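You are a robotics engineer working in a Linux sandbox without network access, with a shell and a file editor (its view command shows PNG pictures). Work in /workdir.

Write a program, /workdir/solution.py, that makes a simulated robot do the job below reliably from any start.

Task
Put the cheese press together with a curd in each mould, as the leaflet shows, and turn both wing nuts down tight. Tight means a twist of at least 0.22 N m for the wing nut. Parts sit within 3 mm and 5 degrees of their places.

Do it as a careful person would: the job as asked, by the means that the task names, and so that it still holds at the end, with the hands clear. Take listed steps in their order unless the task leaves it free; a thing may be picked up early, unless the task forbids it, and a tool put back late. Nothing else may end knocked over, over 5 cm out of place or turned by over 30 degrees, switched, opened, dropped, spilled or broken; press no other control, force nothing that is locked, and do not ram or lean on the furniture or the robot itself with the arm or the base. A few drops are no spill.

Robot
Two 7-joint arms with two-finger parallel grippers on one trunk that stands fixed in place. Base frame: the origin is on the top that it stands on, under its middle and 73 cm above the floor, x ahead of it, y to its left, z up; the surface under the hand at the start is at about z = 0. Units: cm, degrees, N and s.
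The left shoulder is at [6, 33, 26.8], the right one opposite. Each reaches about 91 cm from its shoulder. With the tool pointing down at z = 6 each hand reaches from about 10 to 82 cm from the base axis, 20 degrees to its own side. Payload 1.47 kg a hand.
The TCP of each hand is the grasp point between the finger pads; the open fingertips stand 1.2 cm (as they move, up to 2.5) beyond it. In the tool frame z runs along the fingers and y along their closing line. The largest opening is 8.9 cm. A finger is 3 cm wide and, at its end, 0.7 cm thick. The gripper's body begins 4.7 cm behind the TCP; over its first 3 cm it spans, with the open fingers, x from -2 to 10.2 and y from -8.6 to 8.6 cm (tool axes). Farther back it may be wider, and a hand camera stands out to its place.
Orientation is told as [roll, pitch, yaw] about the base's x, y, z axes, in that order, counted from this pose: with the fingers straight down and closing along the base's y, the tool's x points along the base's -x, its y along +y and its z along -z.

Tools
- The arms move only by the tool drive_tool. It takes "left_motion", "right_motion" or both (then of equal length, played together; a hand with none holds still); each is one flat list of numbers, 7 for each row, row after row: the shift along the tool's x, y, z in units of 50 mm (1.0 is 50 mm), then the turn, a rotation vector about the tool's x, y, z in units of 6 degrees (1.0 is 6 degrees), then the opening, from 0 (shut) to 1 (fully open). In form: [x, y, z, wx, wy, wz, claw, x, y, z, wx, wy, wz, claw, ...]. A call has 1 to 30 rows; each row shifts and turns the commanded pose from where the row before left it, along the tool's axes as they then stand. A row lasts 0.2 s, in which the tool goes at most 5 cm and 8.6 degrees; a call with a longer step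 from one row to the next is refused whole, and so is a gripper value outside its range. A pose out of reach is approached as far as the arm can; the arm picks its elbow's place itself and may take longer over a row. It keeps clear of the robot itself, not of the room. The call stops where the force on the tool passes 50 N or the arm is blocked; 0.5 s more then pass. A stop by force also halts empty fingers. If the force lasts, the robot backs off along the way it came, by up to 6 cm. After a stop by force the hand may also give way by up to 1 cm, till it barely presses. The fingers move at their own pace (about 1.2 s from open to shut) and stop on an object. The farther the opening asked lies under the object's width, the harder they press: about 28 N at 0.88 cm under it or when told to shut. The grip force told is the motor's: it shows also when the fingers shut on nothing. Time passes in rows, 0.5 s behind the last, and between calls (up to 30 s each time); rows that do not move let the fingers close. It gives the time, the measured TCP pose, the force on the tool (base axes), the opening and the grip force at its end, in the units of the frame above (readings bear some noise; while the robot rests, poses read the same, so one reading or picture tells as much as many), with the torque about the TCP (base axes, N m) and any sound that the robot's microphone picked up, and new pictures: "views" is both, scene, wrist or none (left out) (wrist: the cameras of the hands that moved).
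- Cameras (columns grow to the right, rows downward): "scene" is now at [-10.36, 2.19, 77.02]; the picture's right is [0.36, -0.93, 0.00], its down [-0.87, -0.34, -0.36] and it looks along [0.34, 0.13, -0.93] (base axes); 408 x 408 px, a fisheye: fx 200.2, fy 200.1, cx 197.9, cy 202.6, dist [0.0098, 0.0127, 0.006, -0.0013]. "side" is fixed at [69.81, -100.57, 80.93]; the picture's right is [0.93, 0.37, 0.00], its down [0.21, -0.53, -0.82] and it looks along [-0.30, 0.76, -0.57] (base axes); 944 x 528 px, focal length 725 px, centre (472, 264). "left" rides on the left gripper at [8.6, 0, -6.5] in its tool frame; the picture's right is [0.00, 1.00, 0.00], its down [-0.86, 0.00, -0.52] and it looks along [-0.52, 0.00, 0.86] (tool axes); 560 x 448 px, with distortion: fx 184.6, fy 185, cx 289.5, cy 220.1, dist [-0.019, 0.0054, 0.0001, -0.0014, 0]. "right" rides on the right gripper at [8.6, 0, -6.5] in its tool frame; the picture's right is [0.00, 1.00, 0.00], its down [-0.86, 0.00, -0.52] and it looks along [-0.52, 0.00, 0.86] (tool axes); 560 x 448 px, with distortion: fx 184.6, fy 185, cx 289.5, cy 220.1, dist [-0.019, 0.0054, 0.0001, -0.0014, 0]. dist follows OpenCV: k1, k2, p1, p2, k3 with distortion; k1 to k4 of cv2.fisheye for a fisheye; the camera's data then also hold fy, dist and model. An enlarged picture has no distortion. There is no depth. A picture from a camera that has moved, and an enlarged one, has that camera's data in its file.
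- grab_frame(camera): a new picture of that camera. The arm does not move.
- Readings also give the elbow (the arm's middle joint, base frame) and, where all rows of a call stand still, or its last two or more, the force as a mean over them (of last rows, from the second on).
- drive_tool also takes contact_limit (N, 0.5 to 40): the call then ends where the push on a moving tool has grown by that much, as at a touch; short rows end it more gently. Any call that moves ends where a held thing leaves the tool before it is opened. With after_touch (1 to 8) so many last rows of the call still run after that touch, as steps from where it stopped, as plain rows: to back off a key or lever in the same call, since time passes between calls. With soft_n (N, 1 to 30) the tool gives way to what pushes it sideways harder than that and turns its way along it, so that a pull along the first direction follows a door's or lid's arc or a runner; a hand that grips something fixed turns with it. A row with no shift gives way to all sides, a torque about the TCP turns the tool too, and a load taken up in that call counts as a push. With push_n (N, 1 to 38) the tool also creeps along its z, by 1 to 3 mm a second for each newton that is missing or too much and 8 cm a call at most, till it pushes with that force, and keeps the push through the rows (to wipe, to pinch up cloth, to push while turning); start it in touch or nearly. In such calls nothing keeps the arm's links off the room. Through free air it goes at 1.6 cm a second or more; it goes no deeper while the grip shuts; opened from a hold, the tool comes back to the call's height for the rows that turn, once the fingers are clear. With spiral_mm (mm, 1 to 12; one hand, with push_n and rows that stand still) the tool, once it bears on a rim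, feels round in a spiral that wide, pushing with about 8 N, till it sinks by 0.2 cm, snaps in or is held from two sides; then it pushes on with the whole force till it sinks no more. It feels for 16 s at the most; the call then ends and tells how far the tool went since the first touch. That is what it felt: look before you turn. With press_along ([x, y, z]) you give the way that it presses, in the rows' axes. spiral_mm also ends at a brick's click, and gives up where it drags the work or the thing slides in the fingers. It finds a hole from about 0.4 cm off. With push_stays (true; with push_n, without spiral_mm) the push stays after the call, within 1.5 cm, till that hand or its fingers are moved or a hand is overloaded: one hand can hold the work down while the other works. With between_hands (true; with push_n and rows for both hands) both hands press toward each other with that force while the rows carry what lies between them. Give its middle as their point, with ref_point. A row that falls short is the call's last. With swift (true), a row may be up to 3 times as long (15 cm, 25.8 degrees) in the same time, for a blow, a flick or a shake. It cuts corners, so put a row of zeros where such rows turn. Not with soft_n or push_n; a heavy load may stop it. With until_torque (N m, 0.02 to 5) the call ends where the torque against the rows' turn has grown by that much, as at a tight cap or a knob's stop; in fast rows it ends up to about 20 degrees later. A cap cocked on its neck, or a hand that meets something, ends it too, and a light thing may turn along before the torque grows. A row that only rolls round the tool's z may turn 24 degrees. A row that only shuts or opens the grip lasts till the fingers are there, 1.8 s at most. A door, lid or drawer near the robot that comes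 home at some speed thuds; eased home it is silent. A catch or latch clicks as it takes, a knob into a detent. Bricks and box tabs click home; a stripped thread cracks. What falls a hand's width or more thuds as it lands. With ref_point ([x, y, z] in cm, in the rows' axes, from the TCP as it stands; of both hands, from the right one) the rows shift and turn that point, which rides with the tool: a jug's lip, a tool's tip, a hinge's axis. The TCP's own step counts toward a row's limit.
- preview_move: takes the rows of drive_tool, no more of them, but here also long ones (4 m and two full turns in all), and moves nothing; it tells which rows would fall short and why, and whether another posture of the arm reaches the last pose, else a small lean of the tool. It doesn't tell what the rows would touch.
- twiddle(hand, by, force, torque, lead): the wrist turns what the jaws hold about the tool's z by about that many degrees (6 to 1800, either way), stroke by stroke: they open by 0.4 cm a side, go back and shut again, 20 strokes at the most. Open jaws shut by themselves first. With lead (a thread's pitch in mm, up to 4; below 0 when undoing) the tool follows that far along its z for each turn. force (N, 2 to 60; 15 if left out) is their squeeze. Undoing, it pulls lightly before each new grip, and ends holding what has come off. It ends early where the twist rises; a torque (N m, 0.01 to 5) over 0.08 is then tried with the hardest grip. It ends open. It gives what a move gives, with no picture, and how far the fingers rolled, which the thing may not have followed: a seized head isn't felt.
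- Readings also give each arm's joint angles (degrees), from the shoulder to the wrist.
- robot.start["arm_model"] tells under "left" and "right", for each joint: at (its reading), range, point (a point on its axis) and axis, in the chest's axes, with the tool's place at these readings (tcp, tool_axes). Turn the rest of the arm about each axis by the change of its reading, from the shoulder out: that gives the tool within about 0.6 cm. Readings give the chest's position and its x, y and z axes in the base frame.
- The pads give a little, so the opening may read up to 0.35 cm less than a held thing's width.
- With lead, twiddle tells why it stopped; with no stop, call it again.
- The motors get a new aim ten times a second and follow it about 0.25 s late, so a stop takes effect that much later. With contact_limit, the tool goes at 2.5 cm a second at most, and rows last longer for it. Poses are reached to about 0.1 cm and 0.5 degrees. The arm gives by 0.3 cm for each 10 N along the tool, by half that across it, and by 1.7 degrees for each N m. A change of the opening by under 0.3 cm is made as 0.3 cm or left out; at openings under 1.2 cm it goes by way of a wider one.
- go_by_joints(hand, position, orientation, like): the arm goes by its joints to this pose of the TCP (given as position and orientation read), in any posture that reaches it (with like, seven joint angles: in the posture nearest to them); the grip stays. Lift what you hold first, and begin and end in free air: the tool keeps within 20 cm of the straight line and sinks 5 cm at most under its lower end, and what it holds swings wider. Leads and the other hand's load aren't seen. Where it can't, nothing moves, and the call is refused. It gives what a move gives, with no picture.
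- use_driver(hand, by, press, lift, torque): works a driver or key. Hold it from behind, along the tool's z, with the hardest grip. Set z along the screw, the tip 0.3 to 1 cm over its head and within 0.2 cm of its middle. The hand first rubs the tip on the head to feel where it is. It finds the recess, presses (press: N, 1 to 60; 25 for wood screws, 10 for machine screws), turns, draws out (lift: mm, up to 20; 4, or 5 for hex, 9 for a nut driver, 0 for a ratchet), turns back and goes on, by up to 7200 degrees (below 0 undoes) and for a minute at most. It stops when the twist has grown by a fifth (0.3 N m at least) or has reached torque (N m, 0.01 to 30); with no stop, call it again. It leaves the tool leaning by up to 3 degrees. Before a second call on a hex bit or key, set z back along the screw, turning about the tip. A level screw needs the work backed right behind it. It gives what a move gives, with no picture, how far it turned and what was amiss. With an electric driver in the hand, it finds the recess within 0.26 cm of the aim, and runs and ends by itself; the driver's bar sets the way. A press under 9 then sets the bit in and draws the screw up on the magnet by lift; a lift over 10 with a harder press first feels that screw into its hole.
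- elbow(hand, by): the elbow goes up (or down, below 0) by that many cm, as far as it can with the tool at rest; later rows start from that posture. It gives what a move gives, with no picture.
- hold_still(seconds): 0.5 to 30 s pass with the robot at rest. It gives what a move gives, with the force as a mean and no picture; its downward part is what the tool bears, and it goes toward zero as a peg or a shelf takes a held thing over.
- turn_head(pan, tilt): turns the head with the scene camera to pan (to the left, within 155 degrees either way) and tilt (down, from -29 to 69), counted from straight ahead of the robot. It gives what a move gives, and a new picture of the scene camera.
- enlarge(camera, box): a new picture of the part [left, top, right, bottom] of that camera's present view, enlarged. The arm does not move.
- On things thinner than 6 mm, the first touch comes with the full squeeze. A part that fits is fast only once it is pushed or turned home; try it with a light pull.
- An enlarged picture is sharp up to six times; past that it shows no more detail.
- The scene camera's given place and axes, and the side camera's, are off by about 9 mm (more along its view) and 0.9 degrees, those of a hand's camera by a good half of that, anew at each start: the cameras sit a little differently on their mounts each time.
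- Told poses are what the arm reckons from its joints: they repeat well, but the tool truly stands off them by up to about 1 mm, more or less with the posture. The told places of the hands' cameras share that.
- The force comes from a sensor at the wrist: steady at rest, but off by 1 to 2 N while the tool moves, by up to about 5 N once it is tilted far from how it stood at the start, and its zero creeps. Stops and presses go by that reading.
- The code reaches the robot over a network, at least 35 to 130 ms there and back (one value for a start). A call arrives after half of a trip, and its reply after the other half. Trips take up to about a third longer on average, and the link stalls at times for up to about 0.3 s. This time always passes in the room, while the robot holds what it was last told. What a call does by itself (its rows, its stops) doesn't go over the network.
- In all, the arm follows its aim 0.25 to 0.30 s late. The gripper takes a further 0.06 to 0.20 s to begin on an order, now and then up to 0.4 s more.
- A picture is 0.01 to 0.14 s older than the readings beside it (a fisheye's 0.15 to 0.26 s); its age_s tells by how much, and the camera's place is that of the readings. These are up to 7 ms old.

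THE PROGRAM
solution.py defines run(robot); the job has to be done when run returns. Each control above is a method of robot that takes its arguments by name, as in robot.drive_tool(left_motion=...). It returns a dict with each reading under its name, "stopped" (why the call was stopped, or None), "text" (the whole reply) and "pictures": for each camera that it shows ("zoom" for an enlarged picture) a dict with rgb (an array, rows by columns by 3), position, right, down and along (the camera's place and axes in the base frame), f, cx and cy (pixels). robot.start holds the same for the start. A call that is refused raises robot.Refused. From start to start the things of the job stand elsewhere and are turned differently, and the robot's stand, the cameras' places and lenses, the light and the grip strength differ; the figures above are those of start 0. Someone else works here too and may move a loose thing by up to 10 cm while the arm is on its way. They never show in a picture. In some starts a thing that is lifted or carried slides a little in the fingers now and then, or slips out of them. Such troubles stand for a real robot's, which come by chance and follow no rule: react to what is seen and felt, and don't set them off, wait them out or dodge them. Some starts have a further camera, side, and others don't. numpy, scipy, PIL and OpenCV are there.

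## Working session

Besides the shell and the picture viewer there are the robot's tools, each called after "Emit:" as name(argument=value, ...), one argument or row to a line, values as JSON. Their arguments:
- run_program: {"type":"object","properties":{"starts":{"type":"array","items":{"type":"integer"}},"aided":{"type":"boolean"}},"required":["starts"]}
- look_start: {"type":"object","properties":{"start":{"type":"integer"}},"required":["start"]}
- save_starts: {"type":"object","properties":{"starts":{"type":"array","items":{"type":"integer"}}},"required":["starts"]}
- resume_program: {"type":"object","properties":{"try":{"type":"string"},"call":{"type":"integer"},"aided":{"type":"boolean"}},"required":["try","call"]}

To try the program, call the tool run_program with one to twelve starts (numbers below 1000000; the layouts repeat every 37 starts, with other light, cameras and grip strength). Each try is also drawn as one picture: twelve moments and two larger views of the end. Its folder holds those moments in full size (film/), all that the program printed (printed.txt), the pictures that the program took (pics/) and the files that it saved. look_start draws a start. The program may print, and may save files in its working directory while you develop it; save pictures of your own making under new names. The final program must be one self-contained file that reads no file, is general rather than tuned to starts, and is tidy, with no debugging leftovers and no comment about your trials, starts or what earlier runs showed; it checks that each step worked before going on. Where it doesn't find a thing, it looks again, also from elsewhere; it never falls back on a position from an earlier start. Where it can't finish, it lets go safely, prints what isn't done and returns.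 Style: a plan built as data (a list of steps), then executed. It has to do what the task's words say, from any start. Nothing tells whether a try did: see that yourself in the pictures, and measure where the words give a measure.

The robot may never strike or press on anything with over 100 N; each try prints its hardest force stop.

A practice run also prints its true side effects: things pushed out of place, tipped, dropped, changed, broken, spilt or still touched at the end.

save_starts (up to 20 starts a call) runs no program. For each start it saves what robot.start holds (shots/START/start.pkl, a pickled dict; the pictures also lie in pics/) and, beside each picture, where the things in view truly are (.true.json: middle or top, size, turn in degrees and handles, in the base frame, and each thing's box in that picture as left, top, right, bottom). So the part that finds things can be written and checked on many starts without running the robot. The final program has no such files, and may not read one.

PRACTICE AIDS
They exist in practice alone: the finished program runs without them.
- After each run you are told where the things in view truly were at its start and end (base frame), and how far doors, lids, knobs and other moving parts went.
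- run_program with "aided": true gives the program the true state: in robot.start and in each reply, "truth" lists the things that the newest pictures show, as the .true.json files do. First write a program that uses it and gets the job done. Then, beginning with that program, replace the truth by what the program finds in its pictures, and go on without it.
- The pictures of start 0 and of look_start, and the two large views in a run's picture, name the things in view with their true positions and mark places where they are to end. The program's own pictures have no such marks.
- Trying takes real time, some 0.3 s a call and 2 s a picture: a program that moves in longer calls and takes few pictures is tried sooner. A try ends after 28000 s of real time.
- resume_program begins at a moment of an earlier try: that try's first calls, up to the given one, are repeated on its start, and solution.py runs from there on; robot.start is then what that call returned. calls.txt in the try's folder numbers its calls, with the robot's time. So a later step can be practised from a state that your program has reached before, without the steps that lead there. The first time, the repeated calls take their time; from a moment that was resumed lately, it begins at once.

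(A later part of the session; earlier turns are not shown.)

View /workdir/tmp/leaf.png

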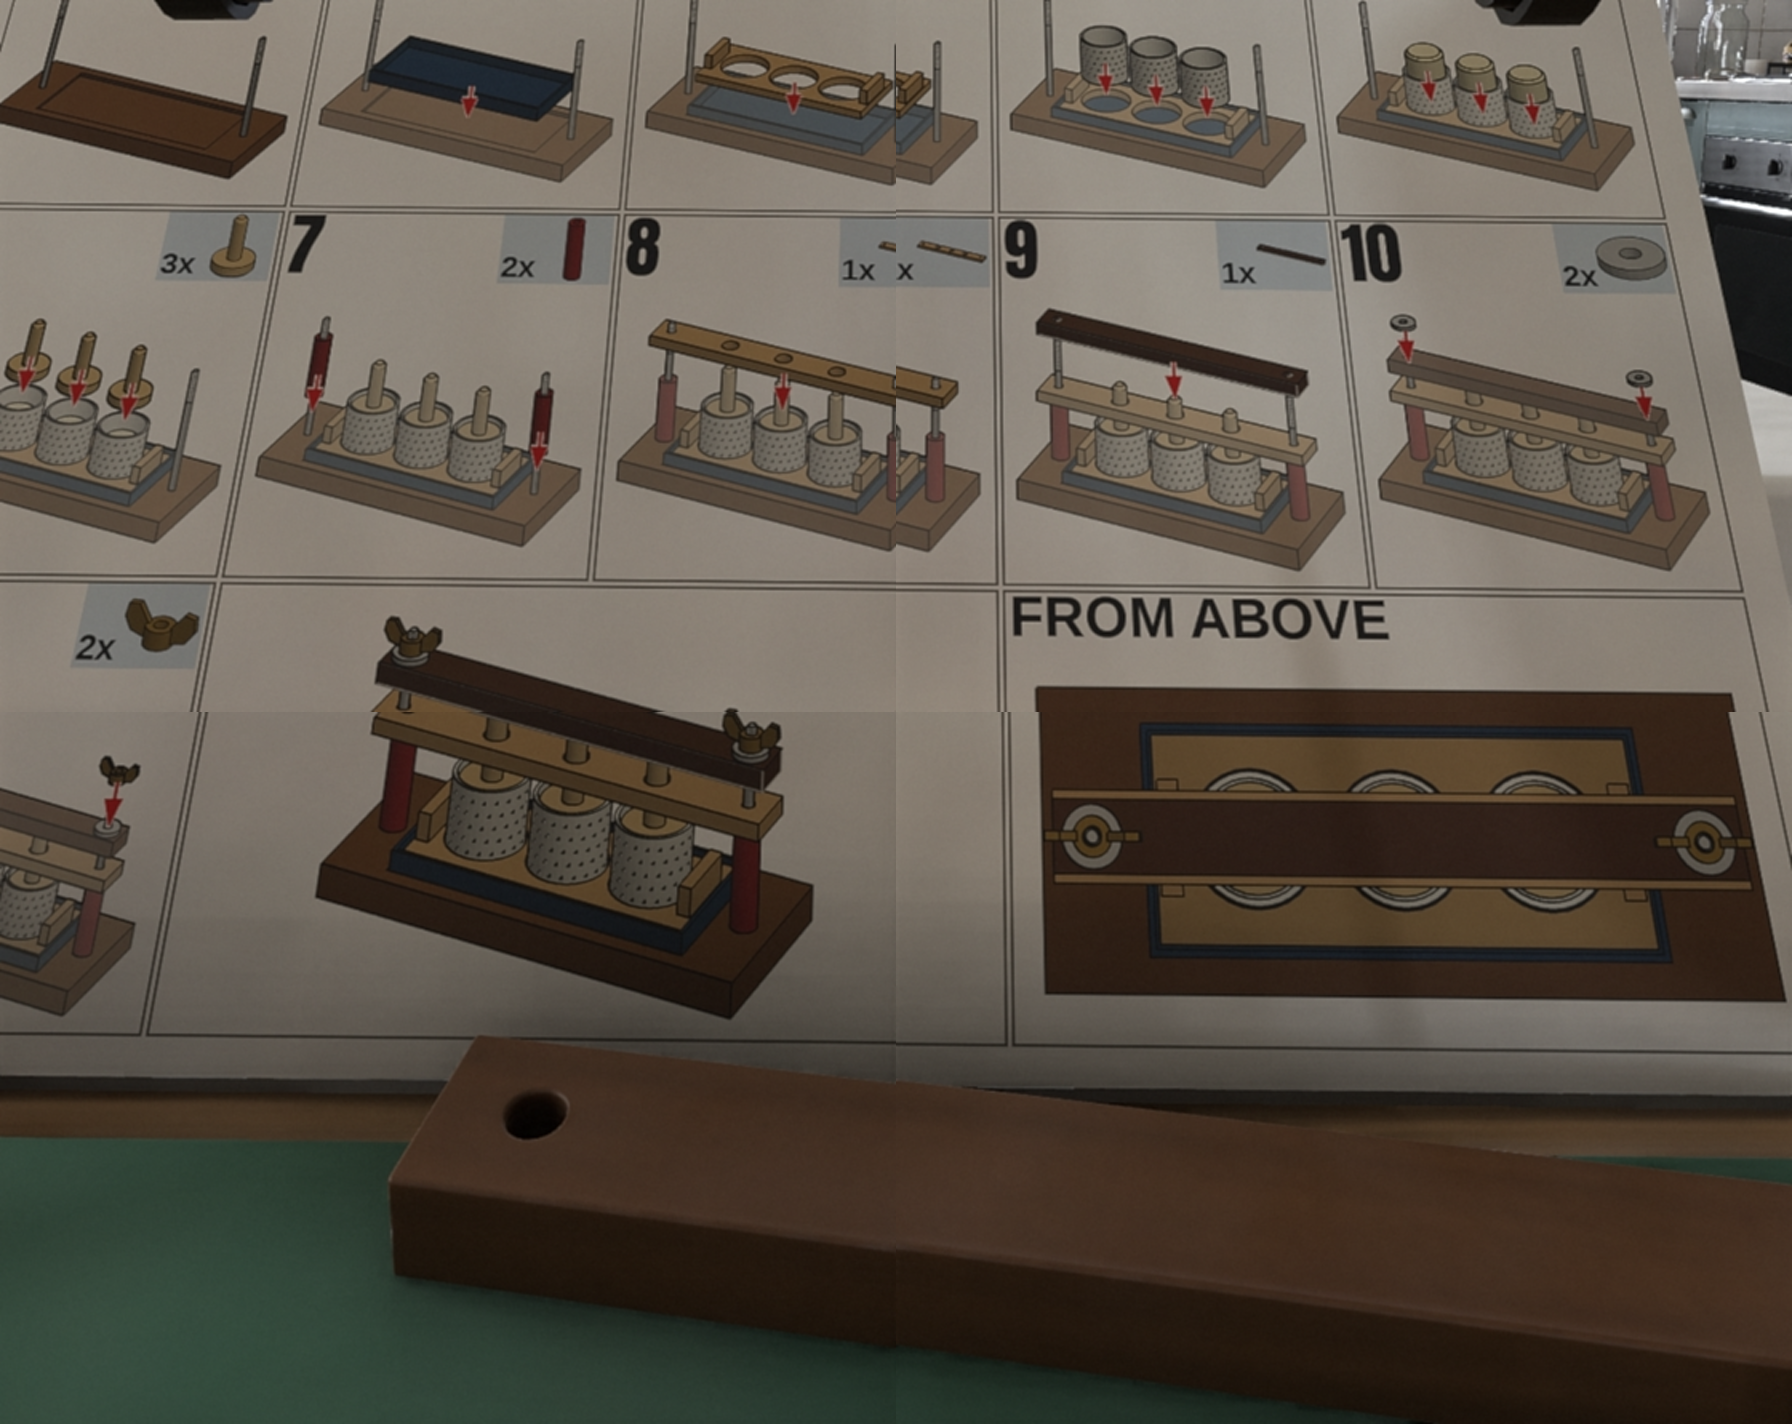

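View /workdir/tmp/side1.png

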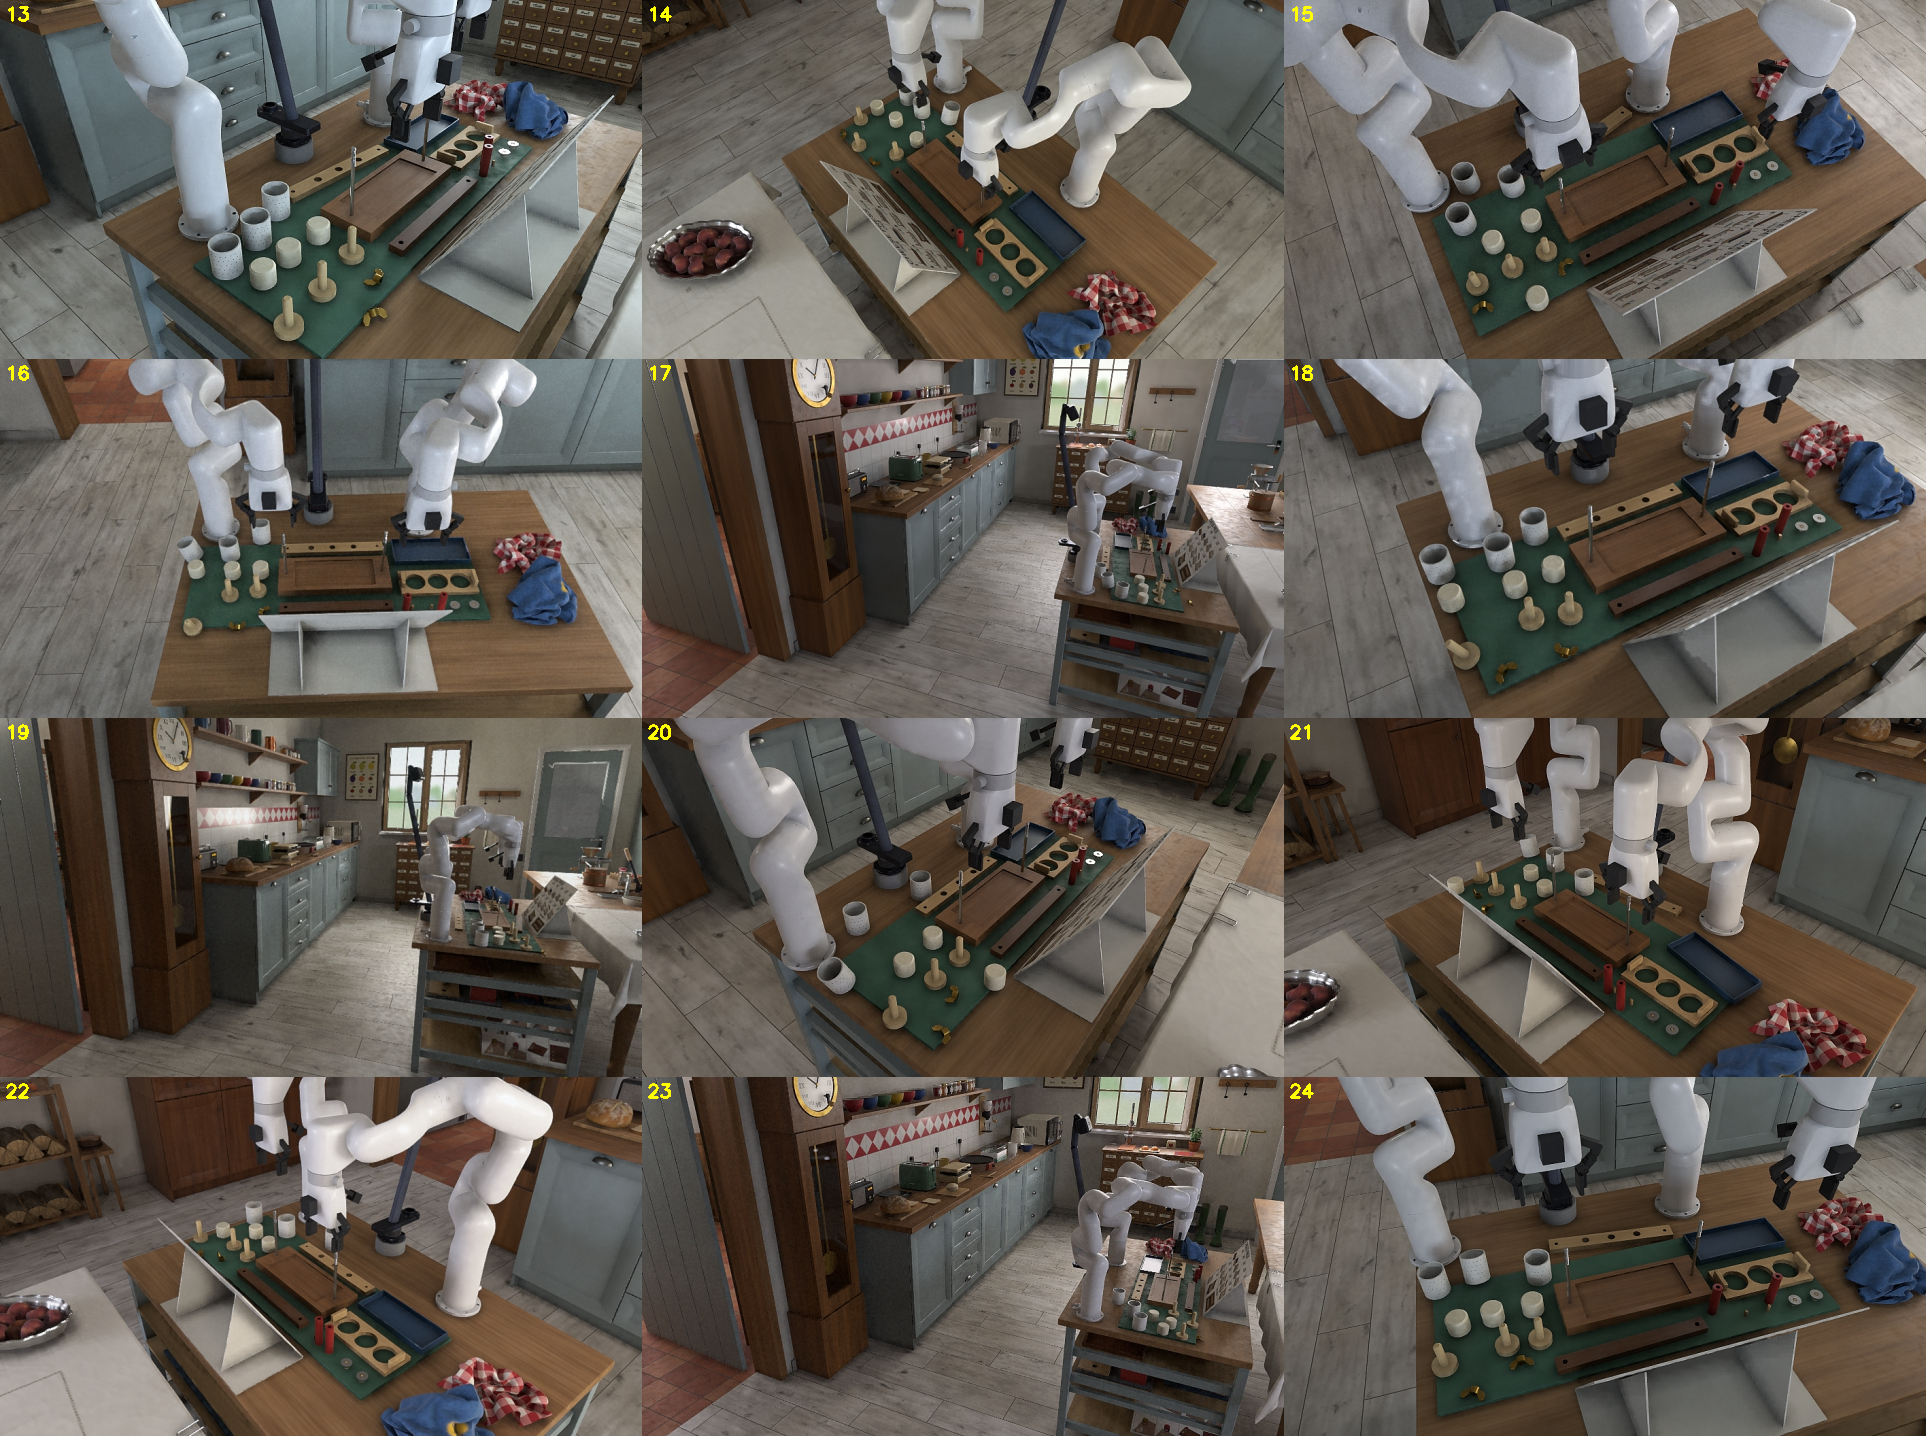

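View /workdir/tmp/side2.png

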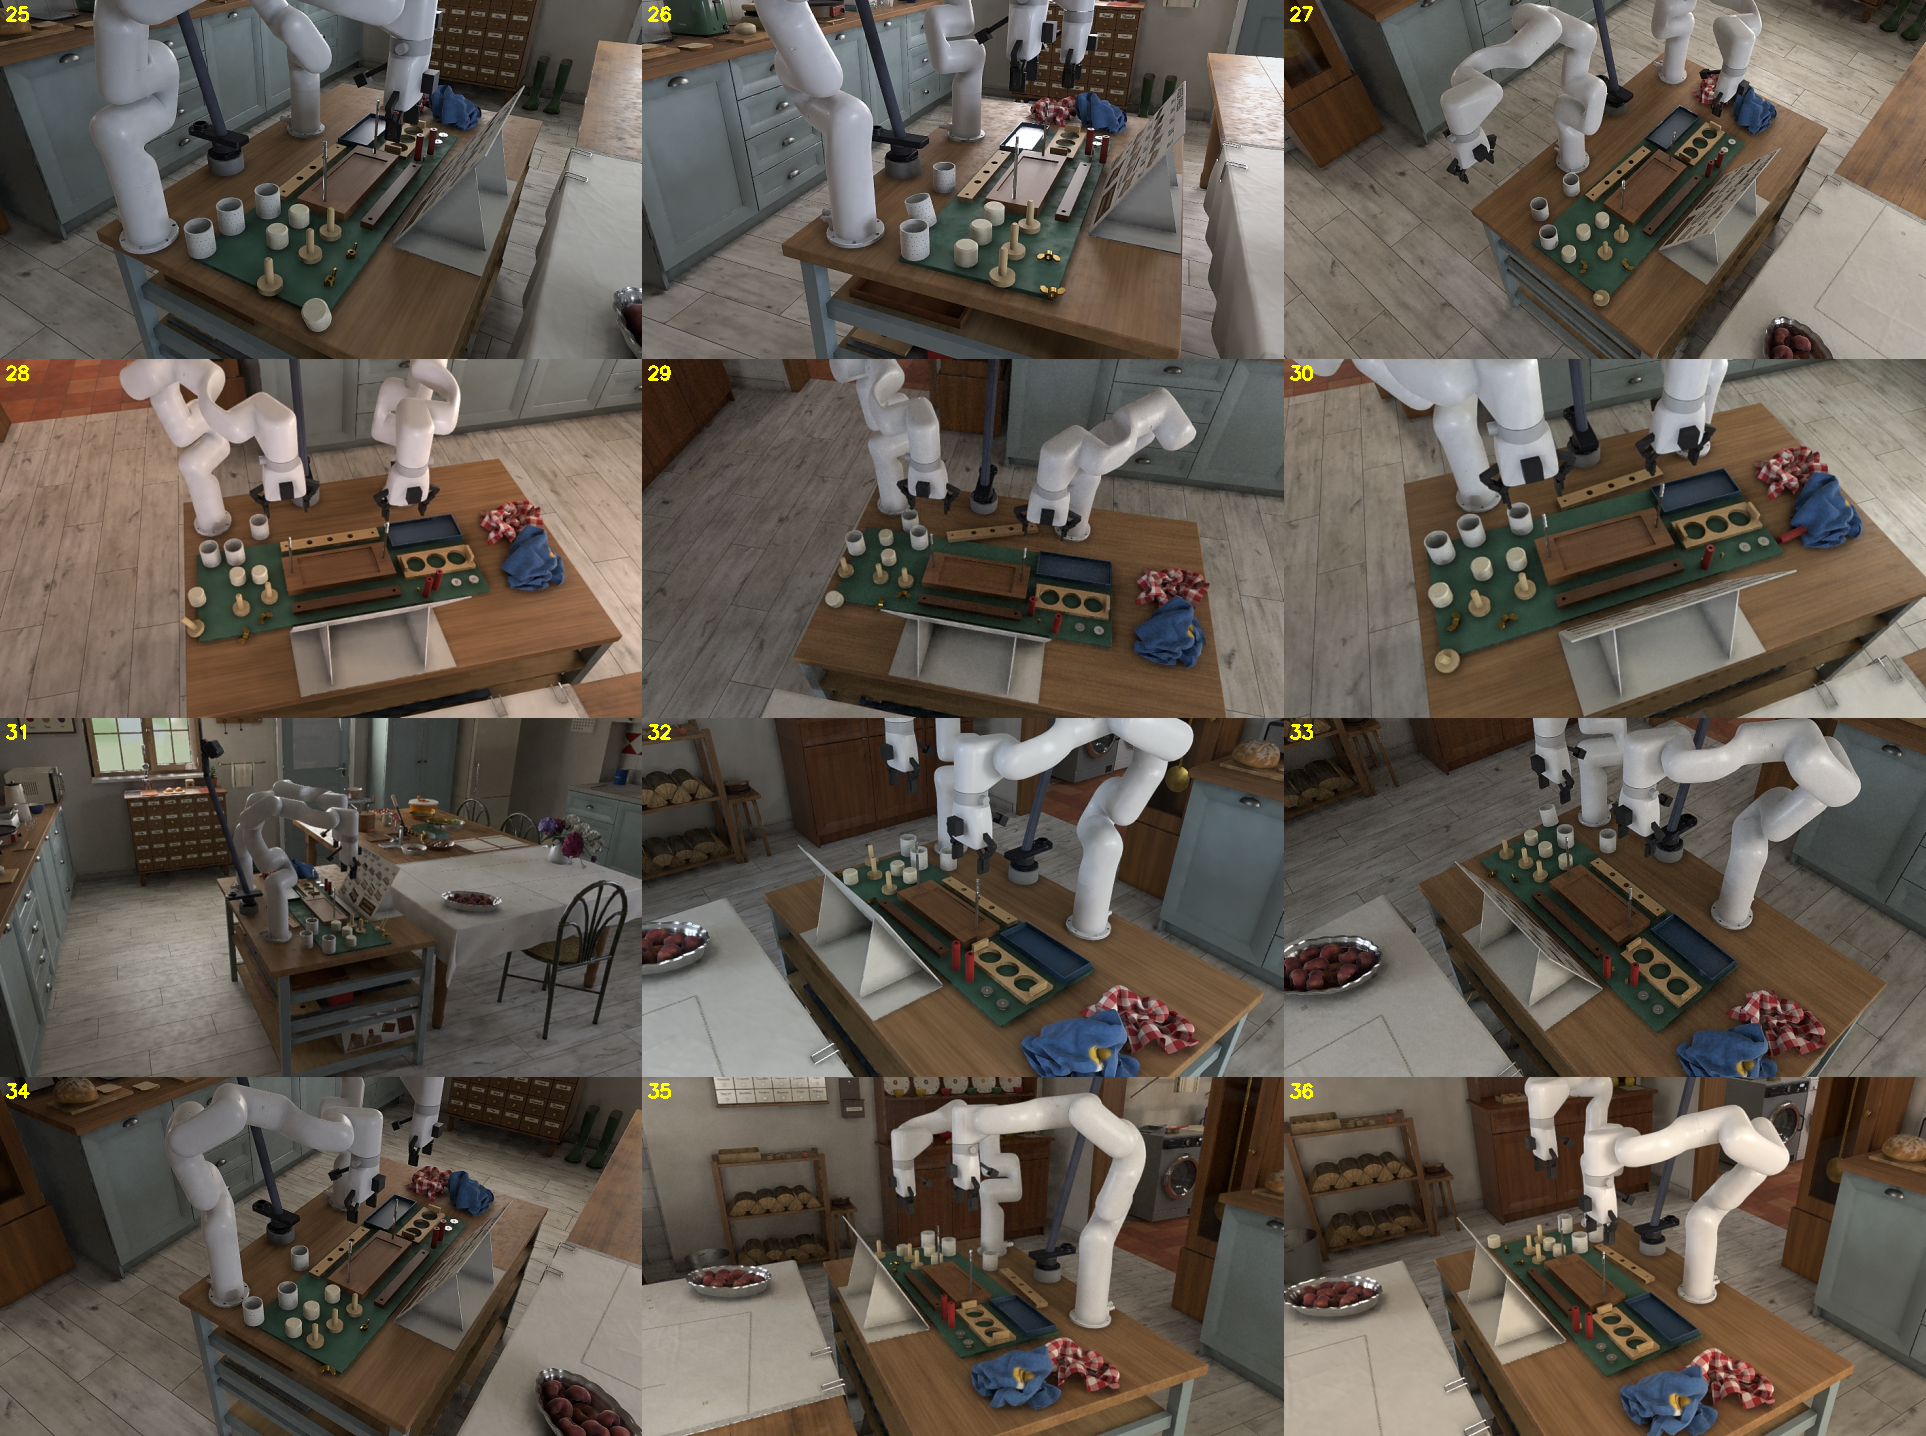

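```bash
cd /workdir; cat > dev/truth.py <<'E'
import json,glob
def truth(s):
    T={}
    for f in glob.glob(f'/workdir/shots/{s}/pics/*.true.json'):
        for t in json.load(open(f))['things']:
            T[(t['name'],tuple(t['centre']))]=t
    return [T[k] for k in sorted(T)]
E
python3 -c "
import sys;sys.path.insert(0,'dev')
from truth import *
for s in range(37):
    T=truth(s)
    ab={'blue whey pan':'pan','mould holder':'H','cheese mould':'m','curd round':'c','wooden plunger':'p','pale guide bar':'G','dark press bar':'D','red spacer':'s','thick washer':'w'}
    print(s,' '.join('%s(%g,%g%s%s)'%(ab.get(t['name'],t['name']),round(t['centre'][0]),round(t['centre'][1]),(',y%d'%t['yaw'] if t['size'][0]>20 else ''),(',T%d'%t['tilt'] if t['tilt'] else '')) for t in T))
"
```

```text
0 pan(26,34,y-90) m(16,-9) m(21,-35) m(24,-23) c(32,-18) c(33,-35) c(33,-26) D(49,-4,y82) H(39,34,y-90) G(24,4,y-90) s(48,26) s(50,33) w(48,43) p(40,-20) p(42,-26) p(54,-34,T20)
1 pan(26,34,y-90) m(15,-24) m(20,-40,T19) m(24,-18) c(32,-37) c(32,-26) c(33,-18) D(48,4,y-90) H(39,34,y-90) G(24,4,y-90) s(50,32) s(50,26) w(48,43) p(40,-41,T19) p(42,-18) p(42,-25)
2 pan(26,34,y-90) m(21,-18) m(24,-35) m(24,-26) c(31,-18) c(33,-35) c(34,-25) D(48,4,y-90) H(39,34,y-90) G(17,5,y-92) s(48,26) s(48,31) w(48,43) p(42,-35) p(43,-25) p(50,-25)
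3 pan(24,38,y-81) m(17,-26,T11) m(17,-17) m(30,-39) c(32,-28) c(33,-18) c(50,-38) D(48,4,y-90) H(39,34,y-90) G(20,7,y71) s(48,26) s(48,31) w(48,43) p(42,-35) p(42,-26) p(42,-18)
4 pan(26,40,y-90) m(14,-21) m(24,-36,T16) m(24,-13) c(30,-22) c(38,-29) c(40,-12) D(48,9,y-90) H(39,40,y-90) G(24,9,y-90) s(47,28) s(48,36) w(48,48) p(42,-22) p(50,-14) p(53,-35,T20)
5 pan(26,37,y87) m(16,-25) m(16,-9) m(20,-40,T22) c(33,-35) c(33,-26) c(33,-18) D(48,4,y-90) H(39,34,y-90) G(24,4,y-90) s(48,26) s(48,31) w(48,43) p(40,-18) p(42,-35) p(51,-21)
6 pan(26,34,y-90) m(16,-19) m(22,-35) m(26,-24) c(32,-33) c(33,-26) c(33,-18) D(47,7,y-88) H(39,34,y-90) G(20,3,y-90,T28) s(48,26) s(50,30) w(48,43) p(40,-33) p(42,-26) p(42,-18)
7 pan(26,14,y-90) m(15,-47) m(21,-58) m(22,-38) c(33,-46) c(33,-59) c(38,-38) D(48,-16,y-90) H(39,14,y-90) G(24,-16,y-90) s(46,5) s(47,9) w(48,23) p(41,-47) p(42,-55) p(50,-48)
8 pan(26,34,y-90) m(16,-7) m(18,-35,T15) m(21,-27) c(28,-36) c(33,-25) c(33,-18) D(48,4,y-90) H(39,34,y-90) G(24,4,y-90) s(48,52,T90) s(48,26) w(48,43) p(42,-26) p(42,-18) p(45,-41,T26)
9 pan(26,34,y-90) m(15,-14) m(17,-25,T11) m(18,-37,T16) c(33,-35) c(33,-18) c(35,-27) D(48,4,y-90) H(39,34,y-90) G(24,4,y-90) s(46,30) s(48,26) w(48,43) p(42,-18) p(43,-30) p(44,-41,T19)
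10 pan(26,30,y-90) m(24,-32) m(24,-23) m(25,-43) c(33,-40) c(33,-23) c(36,-32) D(48,-1,y-90) H(39,30,y-90) G(21,-2,y-75) s(46,28) s(48,20) w(48,38) p(42,-40) p(42,-23) p(49,-22)
11 pan(21,40,y-90) m(10,-11) m(18,-34) m(20,-22) c(26,-29) c(28,-22) c(28,-13) D(42,9,y-90) H(34,40,y-90) G(18,9,y-90) s(41,30) s(43,36) w(43,48) p(36,-13) p(38,-20) p(48,-36,T20)
12 pan(26,34,y-90) m(18,-36,T16) m(21,-19) m(24,-26) c(28,-36) c(32,-26) c(33,-18) D(48,4,y-90) H(39,34,y-90) G(24,4,y-90) s(47,26) s(47,30) w(48,43) p(42,-26) p(42,-18) p(50,-38)
13 pan(21,30,y-90) m(16,-22) m(20,-32) m(21,-40) c(28,-32) c(28,-23) c(29,-38) D(42,-1,y-90) H(34,30,y-90) G(16,-1,y82) s(41,25) s(43,20) w(43,38) p(36,-23) p(38,-34) p(39,-43)
14 pan(24,35,y89) m(18,-18,T17) m(24,-35) m(24,-26) c(34,-29) c(34,-17) c(36,-38) D(48,4,y-90) H(39,34,y-90) G(24,4,y-90) s(48,31) s(48,23) w(48,43) p(43,-17) p(43,-38) p(50,-29)
15 pan(21,40,y-90) m(10,-23) m(17,-13) m(21,-28) c(28,-13) c(29,-23) c(46,-20) D(42,9,y-90) H(34,40,y-90) G(13,9,y-75,T7) s(41,37) s(44,29) w(43,48) p(36,-30) p(36,-22) p(36,-13)
16 pan(21,34,y-90) m(12,-19,T11) m(19,-40,T18) m(20,-28) c(27,-38) c(28,-26) c(28,-18) D(42,4,y-90) H(34,34,y-90) G(18,4,y-90) s(45,23) s(45,33) w(43,43) p(35,-18) p(36,-26) p(49,-36,T24)
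17 pan(26,34,y-90) m(14,-15) m(18,-26,T14) m(24,-35) c(33,-19) c(34,-37) c(34,-28) D(48,4,y-90) H(39,34,y-90) G(16,8,y90) s(46,30) s(51,26) w(48,43) p(42,-35) p(42,-26) p(44,-18)
18 pan(21,30,y-90) m(16,-22) m(17,-44) m(20,-32) c(25,-44) c(28,-32) c(28,-23) D(42,-1,y-90) H(34,30,y-90) G(18,-1,y-90) s(41,28) s(44,19) w(43,38) p(36,-32) p(38,-46,T19) p(39,-24)
19 pan(26,34,y-90) m(24,-26) m(24,-18) m(25,-38) c(33,-35) c(34,-20) c(35,-28) D(48,2,y-99) H(39,34,y-90) G(16,-1,y-91) s(48,31) s(50,24) w(48,43) p(41,-29) p(42,-18) p(45,-38)
20 pan(21,40,y-90) m(9,-20) m(12,0) m(20,-35,T19) c(28,-13) c(29,-23) c(47,-14) D(42,9,y-90) H(34,40,y-90) G(18,9,y-90) s(42,38) s(43,30) w(43,48) p(36,-22) p(36,-13) p(37,-34)
21 pan(25,42,y-100) m(21,-36,T16) m(21,-22) m(24,-6) c(31,-23) c(33,-13) c(52,-34) D(48,9,y-90) H(39,40,y-90) G(14,6,y99) s(49,29) s(50,35) w(48,48) p(42,-14) p(43,-33) p(43,-24)
22 pan(26,30,y-90) m(14,-12) m(23,-28) m(26,-43) c(32,-33) c(33,-23) c(40,-40) D(48,-1,y-90) H(39,30,y-90) G(24,-1,y-90) s(48,26) s(48,22) w(48,38) p(42,-32) p(42,-23) p(48,-43)
23 pan(26,34,y-90) m(16,-14) m(24,-26) m(28,-36) c(33,-26) c(38,-36) c(41,-30) D(48,4,y-90) H(39,34,y-90) G(24,4,y-90) s(49,23) s(50,29) w(48,43) p(42,-18) p(46,-37) p(50,-25)
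24 pan(26,40,y-90) m(19,-24,T20) m(21,-33) m(24,-10) c(33,-22) c(33,-13) c(34,-29) D(49,5,y-88) H(39,40,y-90) G(15,11,y-96) s(45,24) s(46,38) w(48,48) p(41,-20) p(42,-13) p(42,-32)
25 pan(26,40,y-90) m(21,-31) m(21,-22) m(24,-13) c(33,-22) c(33,-13) c(51,-35,T22) D(48,9,y-90) H(39,40,y-90) G(24,9,y-90) s(46,30) s(48,36) w(48,48) p(40,-33) p(42,-22) p(42,-13)
26 pan(26,34,y-90) m(15,-5) m(18,-25,T15) m(22,-36) c(33,-35) c(33,-26) c(33,-18) D(48,4,y-90) H(39,34,y-90) G(24,4,y-90) s(46,31) s(51,26) w(48,43) p(41,-29) p(42,-18) p(42,-38)
27 pan(26,4,y-90) m(14,-58) m(15,-44) m(24,-65) c(31,-56) c(33,-65) c(33,-48) D(48,-26,y-90) H(39,4,y-90) G(24,-27,y-93) s(50,-7) s(50,0) w(48,13) p(42,-56) p(42,-48) p(51,-71,T26)
28 pan(26,34,y-90) m(14,-18) m(24,-34) m(24,-26) c(33,-26) c(34,-20) c(38,-39) D(48,4,y-90) H(39,34,y-90) G(24,4,y-90) s(48,31) s(50,27) w(48,43) p(42,-18) p(44,-26) p(48,-41,T22)
29 pan(26,34,y-90) m(16,-24) m(24,-18) m(31,-38) c(26,-30) c(34,-26) c(53,-38,T24) D(48,4,y-90) H(39,34,y-90) G(14,6,y-69,T4) s(46,23) s(50,30) w(48,43) p(41,-38) p(42,-26) p(42,-18)
30 pan(26,24,y-90) m(22,-37) m(22,-24) m(24,-45) c(33,-36) c(33,-28) c(37,-47) D(48,-6,y-90) H(39,24,y-90) G(16,3,y95) s(48,42,T88) s(49,16) w(48,33) p(42,-28) p(42,-39) p(54,-48,T19)
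31 pan(26,14,y-90) m(15,-47) m(21,-37) m(22,-56) c(33,-55) c(33,-38) c(35,-46) D(48,-16,y-90) H(39,14,y-90) G(14,-12,y98) s(48,6) s(48,11) w(48,23) p(42,-38) p(43,-45) p(54,-47,T26)
32 pan(26,34,y-90) m(16,-22) m(22,-37) m(24,-26) c(33,-20) c(33,-26) c(48,-31) D(48,4,y-90) H(39,34,y-90) G(24,4,y-90) s(48,26) s(48,31) w(48,43) p(36,-39) p(40,-29) p(42,-18)
33 pan(26,34,y-90) m(14,-16) m(21,-41,T16) m(24,-26) c(32,-17) c(33,-35) c(33,-26) D(48,4,y-90) H(39,34,y-90) G(24,4,y-90) s(46,32) s(50,26) w(48,43) p(42,-26) p(42,-18) p(44,-35)
34 pan(26,34,y-90) m(16,-9) m(20,-38) m(24,-26) c(33,-35) c(33,-26) c(34,-17) D(48,4,y-90) H(39,34,y-90) G(24,4,y-90) s(48,26) s(48,31) w(48,43) p(40,-34) p(42,-26) p(43,-18)
35 pan(26,24,y-90) m(15,-17) m(24,-36) m(29,-49) c(32,-38) c(33,-28) c(42,-44) D(48,-6,y-90) H(39,24,y-90) G(14,4,y-95) s(48,16) s(48,21) w(48,33) p(42,-36) p(42,-28) p(52,-46)
36 pan(26,40,y-90) m(14,-19) m(21,-32) m(24,-13) c(33,-13) c(34,-20) c(51,-34) D(48,9,y-90) H(39,40,y-90) G(16,3,y94) s(48,36) s(50,31) w(48,48) p(34,-28) p(42,-22) p(42,-13)
```

```bash
cd /workdir
python3 -c "
import pickle,numpy as np
from scipy.spatial.transform import Rotation as Ro
np.set_printoptions(precision=3,suppress=True)
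for s in range(0,37,3):
    st=pickle.load(open(f'shots/{s}/start.pkl','rb'))
    for h in ('left','right'):
        p=st['pictures'][h]
        R=Ro.from_euler('xyz',st[h+'_orientation'],degrees=True).as_matrix()@np.diag([-1,1,-1])
        print(s,h,R.T@(p['position']-st[h+'_position']),R.T@p['along'],R.T@p['right'],p['f'],p.get('fy'),p['cx'],p['cy'],p.get('dist'),p.get('model'),p['rgb'].shape,p['rgb'].mean().round())
    p=st['pictures']['scene'];print('   scene',p['position'],p['f'],p['rgb'].shape,p.get('model'))
"

```

```text
0 left [ 8.688  0.107 -6.555] [-0.516 -0.002  0.856] [-0.     1.     0.002] 184.6 185.0 289.5 220.1 [-0.019  0.005  0.    -0.001  0.   ] radial (448, 560, 3) 78.0
0 right [ 8.57  0.03 -6.5 ] [-0.517 -0.     0.856] [0.001 1.    0.001] 184.6 185.0 289.5 220.1 [-0.019  0.005  0.    -0.001  0.   ] radial (448, 560, 3) 82.0
   scene [-10.36   2.19  77.02] 200.2 (408, 408, 3) fisheye
3 left [ 8.48  0.08 -6.58] [-0.518 -0.     0.856] [0.    1.    0.001] 184.6 185.0 289.5 220.1 [-0.019  0.005  0.    -0.001  0.   ] radial (448, 560, 3) 105.0
3 right [ 8.59  -0.135 -6.49 ] [-0.518  0.     0.856] [0.001 1.    0.   ] 184.6 185.0 289.5 220.1 [-0.019  0.005  0.    -0.001  0.   ] radial (448, 560, 3) 77.0
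   scene [-8.73  3.16 78.69] 200.2 (408, 408, 3) fisheye
6 left [ 8.548  0.096 -6.575] [-0.515 -0.002  0.857] [-0.001  1.     0.002] 184.6 185.0 289.5 220.1 [-0.019  0.005  0.    -0.001  0.   ] radial (448, 560, 3) 66.0
6 right [ 8.57  -0.105 -6.47 ] [-0.515 -0.001  0.857] [0.    1.    0.001] 184.6 185.0 289.5 220.1 [-0.019  0.005  0.    -0.001  0.   ] radial (448, 560, 3) 81.0
   scene [-7.84 -0.23 78.96] 200.2 (408, 408, 3) fisheye
9 left [ 8.707 -0.089 -6.531] [-0.516 -0.001  0.857] [0.001 1.    0.002] 184.6 185.0 289.5 220.1 [-0.019  0.005  0.    -0.001  0.   ] radial (448, 560, 3) 83.0
9 right [ 8.7   0.07 -6.49] [-0.517 -0.001  0.856] [0.001 1.    0.001] 184.6 185.0 289.5 220.1 [-0.019  0.005  0.    -0.001  0.   ] radial (448, 560, 3) 78.0
   scene [-9.17  2.95 78.18] 200.2 (408, 408, 3) fisheye
12 left [ 8.68   0.137 -6.58 ] [-0.518 -0.001  0.856] [-0.002  1.     0.001] 184.6 185.0 289.5 220.1 [-0.019  0.005  0.    -0.001  0.   ] radial (448, 560, 3) 93.0
12 right [ 8.5  -0.01 -6.5 ] [-0.517 -0.001  0.856] [-0.001  1.     0.   ] 184.6 185.0 289.5 220.1 [-0.019  0.005  0.    -0.001  0.   ] radial (448, 560, 3) 90.0
   scene [-10.44   2.39  77.03] 200.2 (408, 408, 3) fisheye
15 left [ 8.53  0.07 -6.57] [-0.517 -0.     0.856] [0.001 1.    0.001] 184.6 185.0 289.5 220.1 [-0.019  0.005  0.    -0.001  0.   ] radial (448, 560, 3) 86.0
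15 right [ 8.611 -0.095 -6.485] [-0.518 -0.001  0.855] [0.001 1.    0.001] 184.6 185.0 289.5 220.1 [-0.019  0.005  0.    -0.001  0.   ] radial (448, 560, 3) 95.0
   scene [-9.   -1.75 77.97] 200.2 (408, 408, 3) fisheye
18 left [ 8.68   0.125 -6.57 ] [-0.517  0.001  0.856] [ 0.001  1.    -0.001] 184.6 185.0 289.5 220.1 [-0.019  0.005  0.    -0.001  0.   ] radial (448, 560, 3) 83.0
18 right [ 8.501  0.009 -6.485] [-0.518  0.001  0.855] [-0.     1.    -0.002] 184.6 185.0 289.5 220.1 [-0.019  0.005  0.    -0.001  0.   ] radial (448, 560, 3) 86.0
   scene [-10.01  -0.89  77.02] 200.2 (408, 408, 3) fisheye
21 left [ 8.55  0.03 -6.56] [-0.518 -0.001  0.855] [-0.001  1.     0.   ] 184.6 185.0 289.5 220.1 [-0.019  0.005  0.    -0.001  0.   ] radial (448, 560, 3) 81.0
21 right [ 8.65 -0.08 -6.46] [-0.517 -0.001  0.856] [-0.001  1.     0.   ] 184.6 185.0 289.5 220.1 [-0.019  0.005  0.    -0.001  0.   ] radial (448, 560, 3) 91.0
   scene [-7.35 -1.38 79.77] 200.2 (408, 408, 3) fisheye
24 left [ 8.569  0.085 -6.555] [-0.518 -0.001  0.855] [-0.     1.     0.001] 184.6 185.0 289.5 220.1 [-0.019  0.005  0.    -0.001  0.   ] radial (448, 560, 3) 72.0
24 right [ 8.56 -0.05 -6.45] [-0.518 -0.002  0.855] [-0.002  1.     0.001] 184.6 185.0 289.5 220.1 [-0.019  0.005  0.    -0.001  0.   ] radial (448, 560, 3) 74.0
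   scene [-8.63  3.66 79.05] 200.2 (408, 408, 3) fisheye
27 left [ 8.75 -0.01 -6.54] [-0.517 -0.002  0.856] [-0.002  1.     0.001] 184.6 185.0 289.5 220.1 [-0.019  0.005  0.    -0.001  0.   ] radial (448, 560, 3) 96.0
27 right [ 8.59   0.105 -6.48 ] [-0.518 -0.002  0.856] [-0.001  1.     0.002] 184.6 185.0 289.5 220.1 [-0.019  0.005  0.    -0.001  0.   ] radial (448, 560, 3) 86.0
   scene [-10.17  -4.74  78.25] 200.2 (408, 408, 3) fisheye
30 left [ 8.61  0.11 -6.61] [-0.516 -0.003  0.856] [-0.001  1.     0.003] 184.6 185.0 289.5 220.1 [-0.019  0.005  0.    -0.001  0.   ] radial (448, 560, 3) 80.0
30 right [ 8.539 -0.085 -6.515] [-0.516 -0.002  0.857] [0.    1.    0.003] 184.6 185.0 289.5 220.1 [-0.019  0.005  0.    -0.001  0.   ] radial (448, 560, 3) 91.0
   scene [-10.     0.81  77.03] 200.2 (408, 408, 3) fisheye
33 left [ 8.63  0.11 -6.55] [-0.516 -0.     0.856] [0.001 1.    0.001] 184.6 185.0 289.5 220.1 [-0.019  0.005  0.    -0.001  0.   ] radial (448, 560, 3) 81.0
33 right [ 8.549 -0.04  -6.485] [-0.516  0.001  0.857] [0.001 1.    0.   ] 184.6 185.0 289.5 220.1 [-0.019  0.005  0.    -0.001  0.   ] radial (448, 560, 3) 82.0
   scene [-7.16 -2.23 80.35] 200.2 (408, 408, 3) fisheye
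36 left [ 8.51 -0.06 -6.57] [-0.518  0.001  0.856] [-0.     1.    -0.001] 184.6 185.0 289.5 220.1 [-0.019  0.005  0.    -0.001  0.   ] radial (448, 560, 3) 76.0
36 right [ 8.7  -0.08 -6.52] [-0.518  0.     0.856] [-0.  1.  0.] 184.6 185.0 289.5 220.1 [-0.019  0.005  0.    -0.001  0.   ] radial (448, 560, 3) 64.0
   scene [-8.59 -0.73 78.18] 200.2 (408, 408, 3) fisheye
```

```bash
cd /workdir; cat > solution.py <<'E'
import numpy as np, pickle, time, os, sys
from scipy.spatial.transform import Rotation as Ro
R0=np.diag([-1.,1,-1])
def ori(r,p,y): return Ro.from_euler('xyz',[r,p,y],degrees=True).as_matrix()@R0
class B:
    def __init__(s,robot): s.r=robot; s.last=robot.start; s.log=[]
    def pose(s,h): return np.array(s.last[h+'_position']),ori(*s.last[h+'_orientation'])
    def move(s,h,p,R,op=1.0,step=3.0,**kw):
        p0,R_=s.pose(h); p=np.array(p,float)
        rv=Ro.from_matrix(R_.T@R).as_rotvec(degrees=True)
        n=int(max(1,np.ceil(np.linalg.norm(p-p0)/step),np.ceil(np.linalg.norm(rv)/8)))
        rows=[];Rc=R_
        for i in range(n):
            rows+=list(Rc.T@(p-p0)/n/5)+list(rv/n/6)+[op]
            Rc=Rc@Ro.from_rotvec(rv/n,degrees=True).as_matrix()
        rows+=[0,0,0,0,0,0,op]*2
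        s.last=s.r.drive_tool(**{h+'_motion':[float(x) for x in rows]},**kw)
        q,Q=s.pose(h)
        print(h,p,'err',(q-p).round(2),Ro.from_matrix(Q@R.T).as_rotvec(degrees=True).round(2),s.last[h+'_joint angles'],s.last['stopped'],round(time.time()-T0,1),s.last['clock'])
    def shot(s,h,tag,box=None):
        r=s.r.grab_frame(camera=h) if box is None else s.r.enlarge(camera=h,box=box)
        pic=r['pictures'][h if box is None else 'zoom']
        s.log.append(dict(hand=h,tag=tag,pic=pic,box=box,pos=s.last[h+'_position'],ori=s.last[h+'_orientation'],joints=s.last[h+'_joint angles']))
        return r
def run(robot):
    global T0
    T0=time.time()
    print(os.getcwd(),sys.version)
    b=B(robot)
    b.move('left',[30,45,30],ori(0,0,0))
    print(b.last['text'],b.last.keys())
    views=[([38,-22,26],(0,15,0)),([30,-26,24],(0,15,-45)),([34,-26,24],(0,15,-90)),([34,-22,26],(0,15,-135)),([30,-26,26],(0,15,-180)),([34,-28,24],(0,15,-225)),([34,-24,24],(0,15,-270)),([34,-24,22],(15,30,-180)),([34,-24,22],(-15,0,-90)),([34,-10,24],(0,30,-90)),([35,4,26],(0,15,-90)),([35,4,26],(0,15,0))]
    for i,(p,o) in enumerate(views):
        b.move('right',p,ori(*o))
        r=b.shot('right',f'v{i}')
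        r=b.shot('right',f'z{i}',[150,30,430,254])
        if i==0: print(r.keys(),r['text'])
    b.move('right',[30,-30,30],ori(0,0,-30))
    views=[([38,30,22],(0,15,0)),([36,34,22],(0,15,45)),([36,34,22],(0,15,90)),([36,34,22],(0,15,135)),([32,34,22],(0,15,180)),([36,30,22],(0,15,225)),([36,30,22],(0,15,270)),([36,30,22],(15,30,180)),([36,30,22],(-15,0,90)),([35,4,26],(0,15,90)),([35,4,26],(0,15,0))]
    for i,(p,o) in enumerate(views):
        b.move('left',p,ori(*o))
        b.shot('left',f'v{i}')
        b.shot('left',f'z{i}',[150,30,430,254])
    print(robot.preview_move(left_motion=[0,0,0,0,0,10,1]*3))
    pickle.dump(b.log,open('log.pkl','wb'))
E
```

```text
(no output)
```

Emit:
run_program(
  starts=[0],
)

```text
start 0: the program ran to its end; ended at 67 s after 72 calls; force stops 0; side effects: none; picture: runs/004_start0/film.png
truly, at the start (base frame, cm): blue whey pan middle [26.0, 34.5, 2.0], turned -90.0 degrees; mould holder middle [38.8, 34.5, 2.7], turned -90.0 degrees; cheese mould middle [15.6, -9.0, 3.3], turned 92.0 degrees; curd round middle [31.7, -17.9, 3.1], turned 167.0 degrees; wooden plunger middle [39.7, -20.2, 4.6], turned -93.0 degrees; cheese mould middle [24.3, -23.2, 4.3], turned -91.0 degrees; curd round middle [33.2, -26.5, 3.1], turned -90.0 degrees; wooden plunger middle [41.5, -26.5, 4.6], turned -90.0 degrees; cheese mould middle [20.6, -35.1, 4.3], turned -96.0 degrees; curd round middle [33.2, -35.0, 3.1], turned -90.0 degrees; wooden plunger middle [53.9, -33.9, 4.1], turned 77.0 degrees; pale guide bar middle [23.5, 4.0, 1.7], turned -90.0 degrees; dark press bar middle [48.6, -3.7, 1.9], turned 82.0 degrees; red spacer middle [50.4, 33.4, 5.0], turned -134.0 degrees; thick washer middle [48.0,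 43.0, 2.1], turned -90.0 degrees; red spacer middle [48.0, 25.5, 5.0], turned -90.0 degrees
truly, at the end (base frame, cm): blue whey pan middle [26.0, 34.5, 2.0], turned -90.0 degrees; mould holder middle [38.8, 34.5, 2.7], turned -90.0 degrees; cheese mould middle [15.6, -9.0, 3.3], turned 92.0 degrees; curd round middle [31.7, -17.9, 3.1], turned 167.0 degrees; wooden plunger middle [39.7, -20.2, 4.6], turned -93.0 degrees; cheese mould middle [24.3, -23.2, 4.3], turned -91.0 degrees; curd round middle [33.2, -26.5, 3.1], turned -90.0 degrees; wooden plunger middle [41.5, -26.5, 4.6], turned -90.0 degrees; cheese mould middle [20.6, -35.1, 4.3], turned -96.0 degrees; curd round middle [33.2, -35.0, 3.1], turned -90.0 degrees; wooden plunger middle [53.9, -33.9, 4.1], turned 77.0 degrees; pale guide bar middle [23.5, 4.0, 1.7], turned -90.0 degrees; dark press bar middle [48.6, -3.7, 1.9], turned 82.0 degrees; red spacer middle [50.4, 33.4, 5.0], turned -134.0 degrees; thick washer middle [48.0, 43.0, 2.1], turned -90.0 degrees; red spacer middle [48.0, 25.5, 5.0], turned -90.0 degrees
right [ 34. -24.  22.] err [-0.02 -0.01  0.  ] [-0.09  0.2  -0.25] [4.1, -59.4, 32.7, 167.3, 1.2, 47.5, 30.7] None 24.2 21.6
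right [ 34. -24.  22.] err [ 0.01 -0.03 -0.02] [ 0.2 -0.2 -0. ] [31.0, -22.8, -14.6, 138.3, -0.9, 77.8, -71.6] None 28.8 25.5
right [ 34. -10.  24.] err [-0.02  0.    0.  ] [-0.1   0.09  0.05] [41.0, -33.2, -13.6, 151.3, 25.0, 49.1, -76.0] None 31.7 27.6
right [35.  4. 26.] err [-0.06  0.04  0.  ] [0.1  0.19 0.05] [43.9, -9.1, 3.7, 125.0, 13.6, 53.7, -49.4] None 35.0 29.7
right [35.  4. 26.] err [ 0.07 -0.05 -0.03] [ 0.19 -0.2   0.05] [44.0, 6.9, 2.5, 102.5, 10.6, 80.9, -136.1] None 38.9 33.2
right [ 30. -30.  30.] err [-0.13  0.03  0.14] [-0.26  0.15 -0.  ] [26.5, -49.6, -12.4, 143.1, -9.7, 86.1, -130.8] None 43.1 36.7
left [38. 30. 22.] err [ 0.04 -0.01 -0.01] [-0.1  -0.    0.13] [66.3, -28.7, -54.1, 131.9, -18.2, 81.5, -156.0] None 45.0 39.1
left [36. 34. 22.] err [-0.06 -0.04  0.05] [-0.   0.  -0.4] [47.9, -36.6, -48.2, 139.1, -14.9, 77.5, -122.7] None 48.9 41.4
left [36. 34. 22.] err [-0.05  0.06 -0.05] [-0.    0.19  0.35] [31.3, -40.8, -38.0, 147.8, -9.6, 66.7, -85.1] None 51.9 43.7
left [36. 34. 22.] err [0.02 0.   0.07] [ 0.35 -0.06 -0.22] [15.4, -46.0, -22.7, 156.9, -6.5, 56.4, -44.5] None 55.0 46.0
left [32. 34. 22.] err [ 0.01 -0.03 -0.02] [ 0.  -0.1  0.1] [0.5, -60.2, -2.9, 166.4, -2.5, 58.7, -0.1] None 58.3 48.3
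left [36. 30. 22.] err [ 0.02  0.01 -0.02] [-0.21  0.07  0.17] [-11.1, -44.5, 22.6, 156.1, 5.0, 56.8, 49.5] None 61.7 50.6
left [36. 30. 22.] err [0.02 0.   0.01] [ 0.1   0.1  -0.07] [-26.3, -38.7, 36.9, 146.8, 7.6, 67.2, 90.7] None 64.8 52.9
left [36. 30. 22.] err [0.01 0.03 0.02] [-0.17 -0.3  -0.1 ] [9.9, -62.9, -16.0, 174.3, 2.7, 37.9, -7.2] None 69.1 56.5
left [36. 30. 22.] err [ 0.02 -0.01  0.  ] [-0.   0.2  0. ] [28.7, -49.9, -20.0, 160.0, -22.8, 55.3, -65.4] None 73.5 60.1
left [35.  4. 26.] err [-0.03  0.01  0.02] [-0.1  -0.1   0.23] [51.9, -20.6, -11.1, 135.1, 8.9, 55.3, -53.1] None 77.9 63.0
left [35.  4. 26.] err [0.02 0.   0.01] [-0.19  0.1   0.05] [60.3, -3.5, -20.3, 114.2, 8.7, 80.8, -142.1] None 82.0 66.5
{'stopped': None, 'text': 'left hand would fall short: row 2, 3 (row 2: joint 1, 7 at its end (1 is at the shoulder); short by 0.1 cm and 17.0 degrees; another posture of the arm reaches the last pose)', 'left hand would fall short': 'row 2, 3 (row 2: joint 1, 7 at its end (1 is at the shoulder); short by 0.1 cm and 17.0 degrees; another posture of the arm reaches the last pose)', 'pictures': {}}
```

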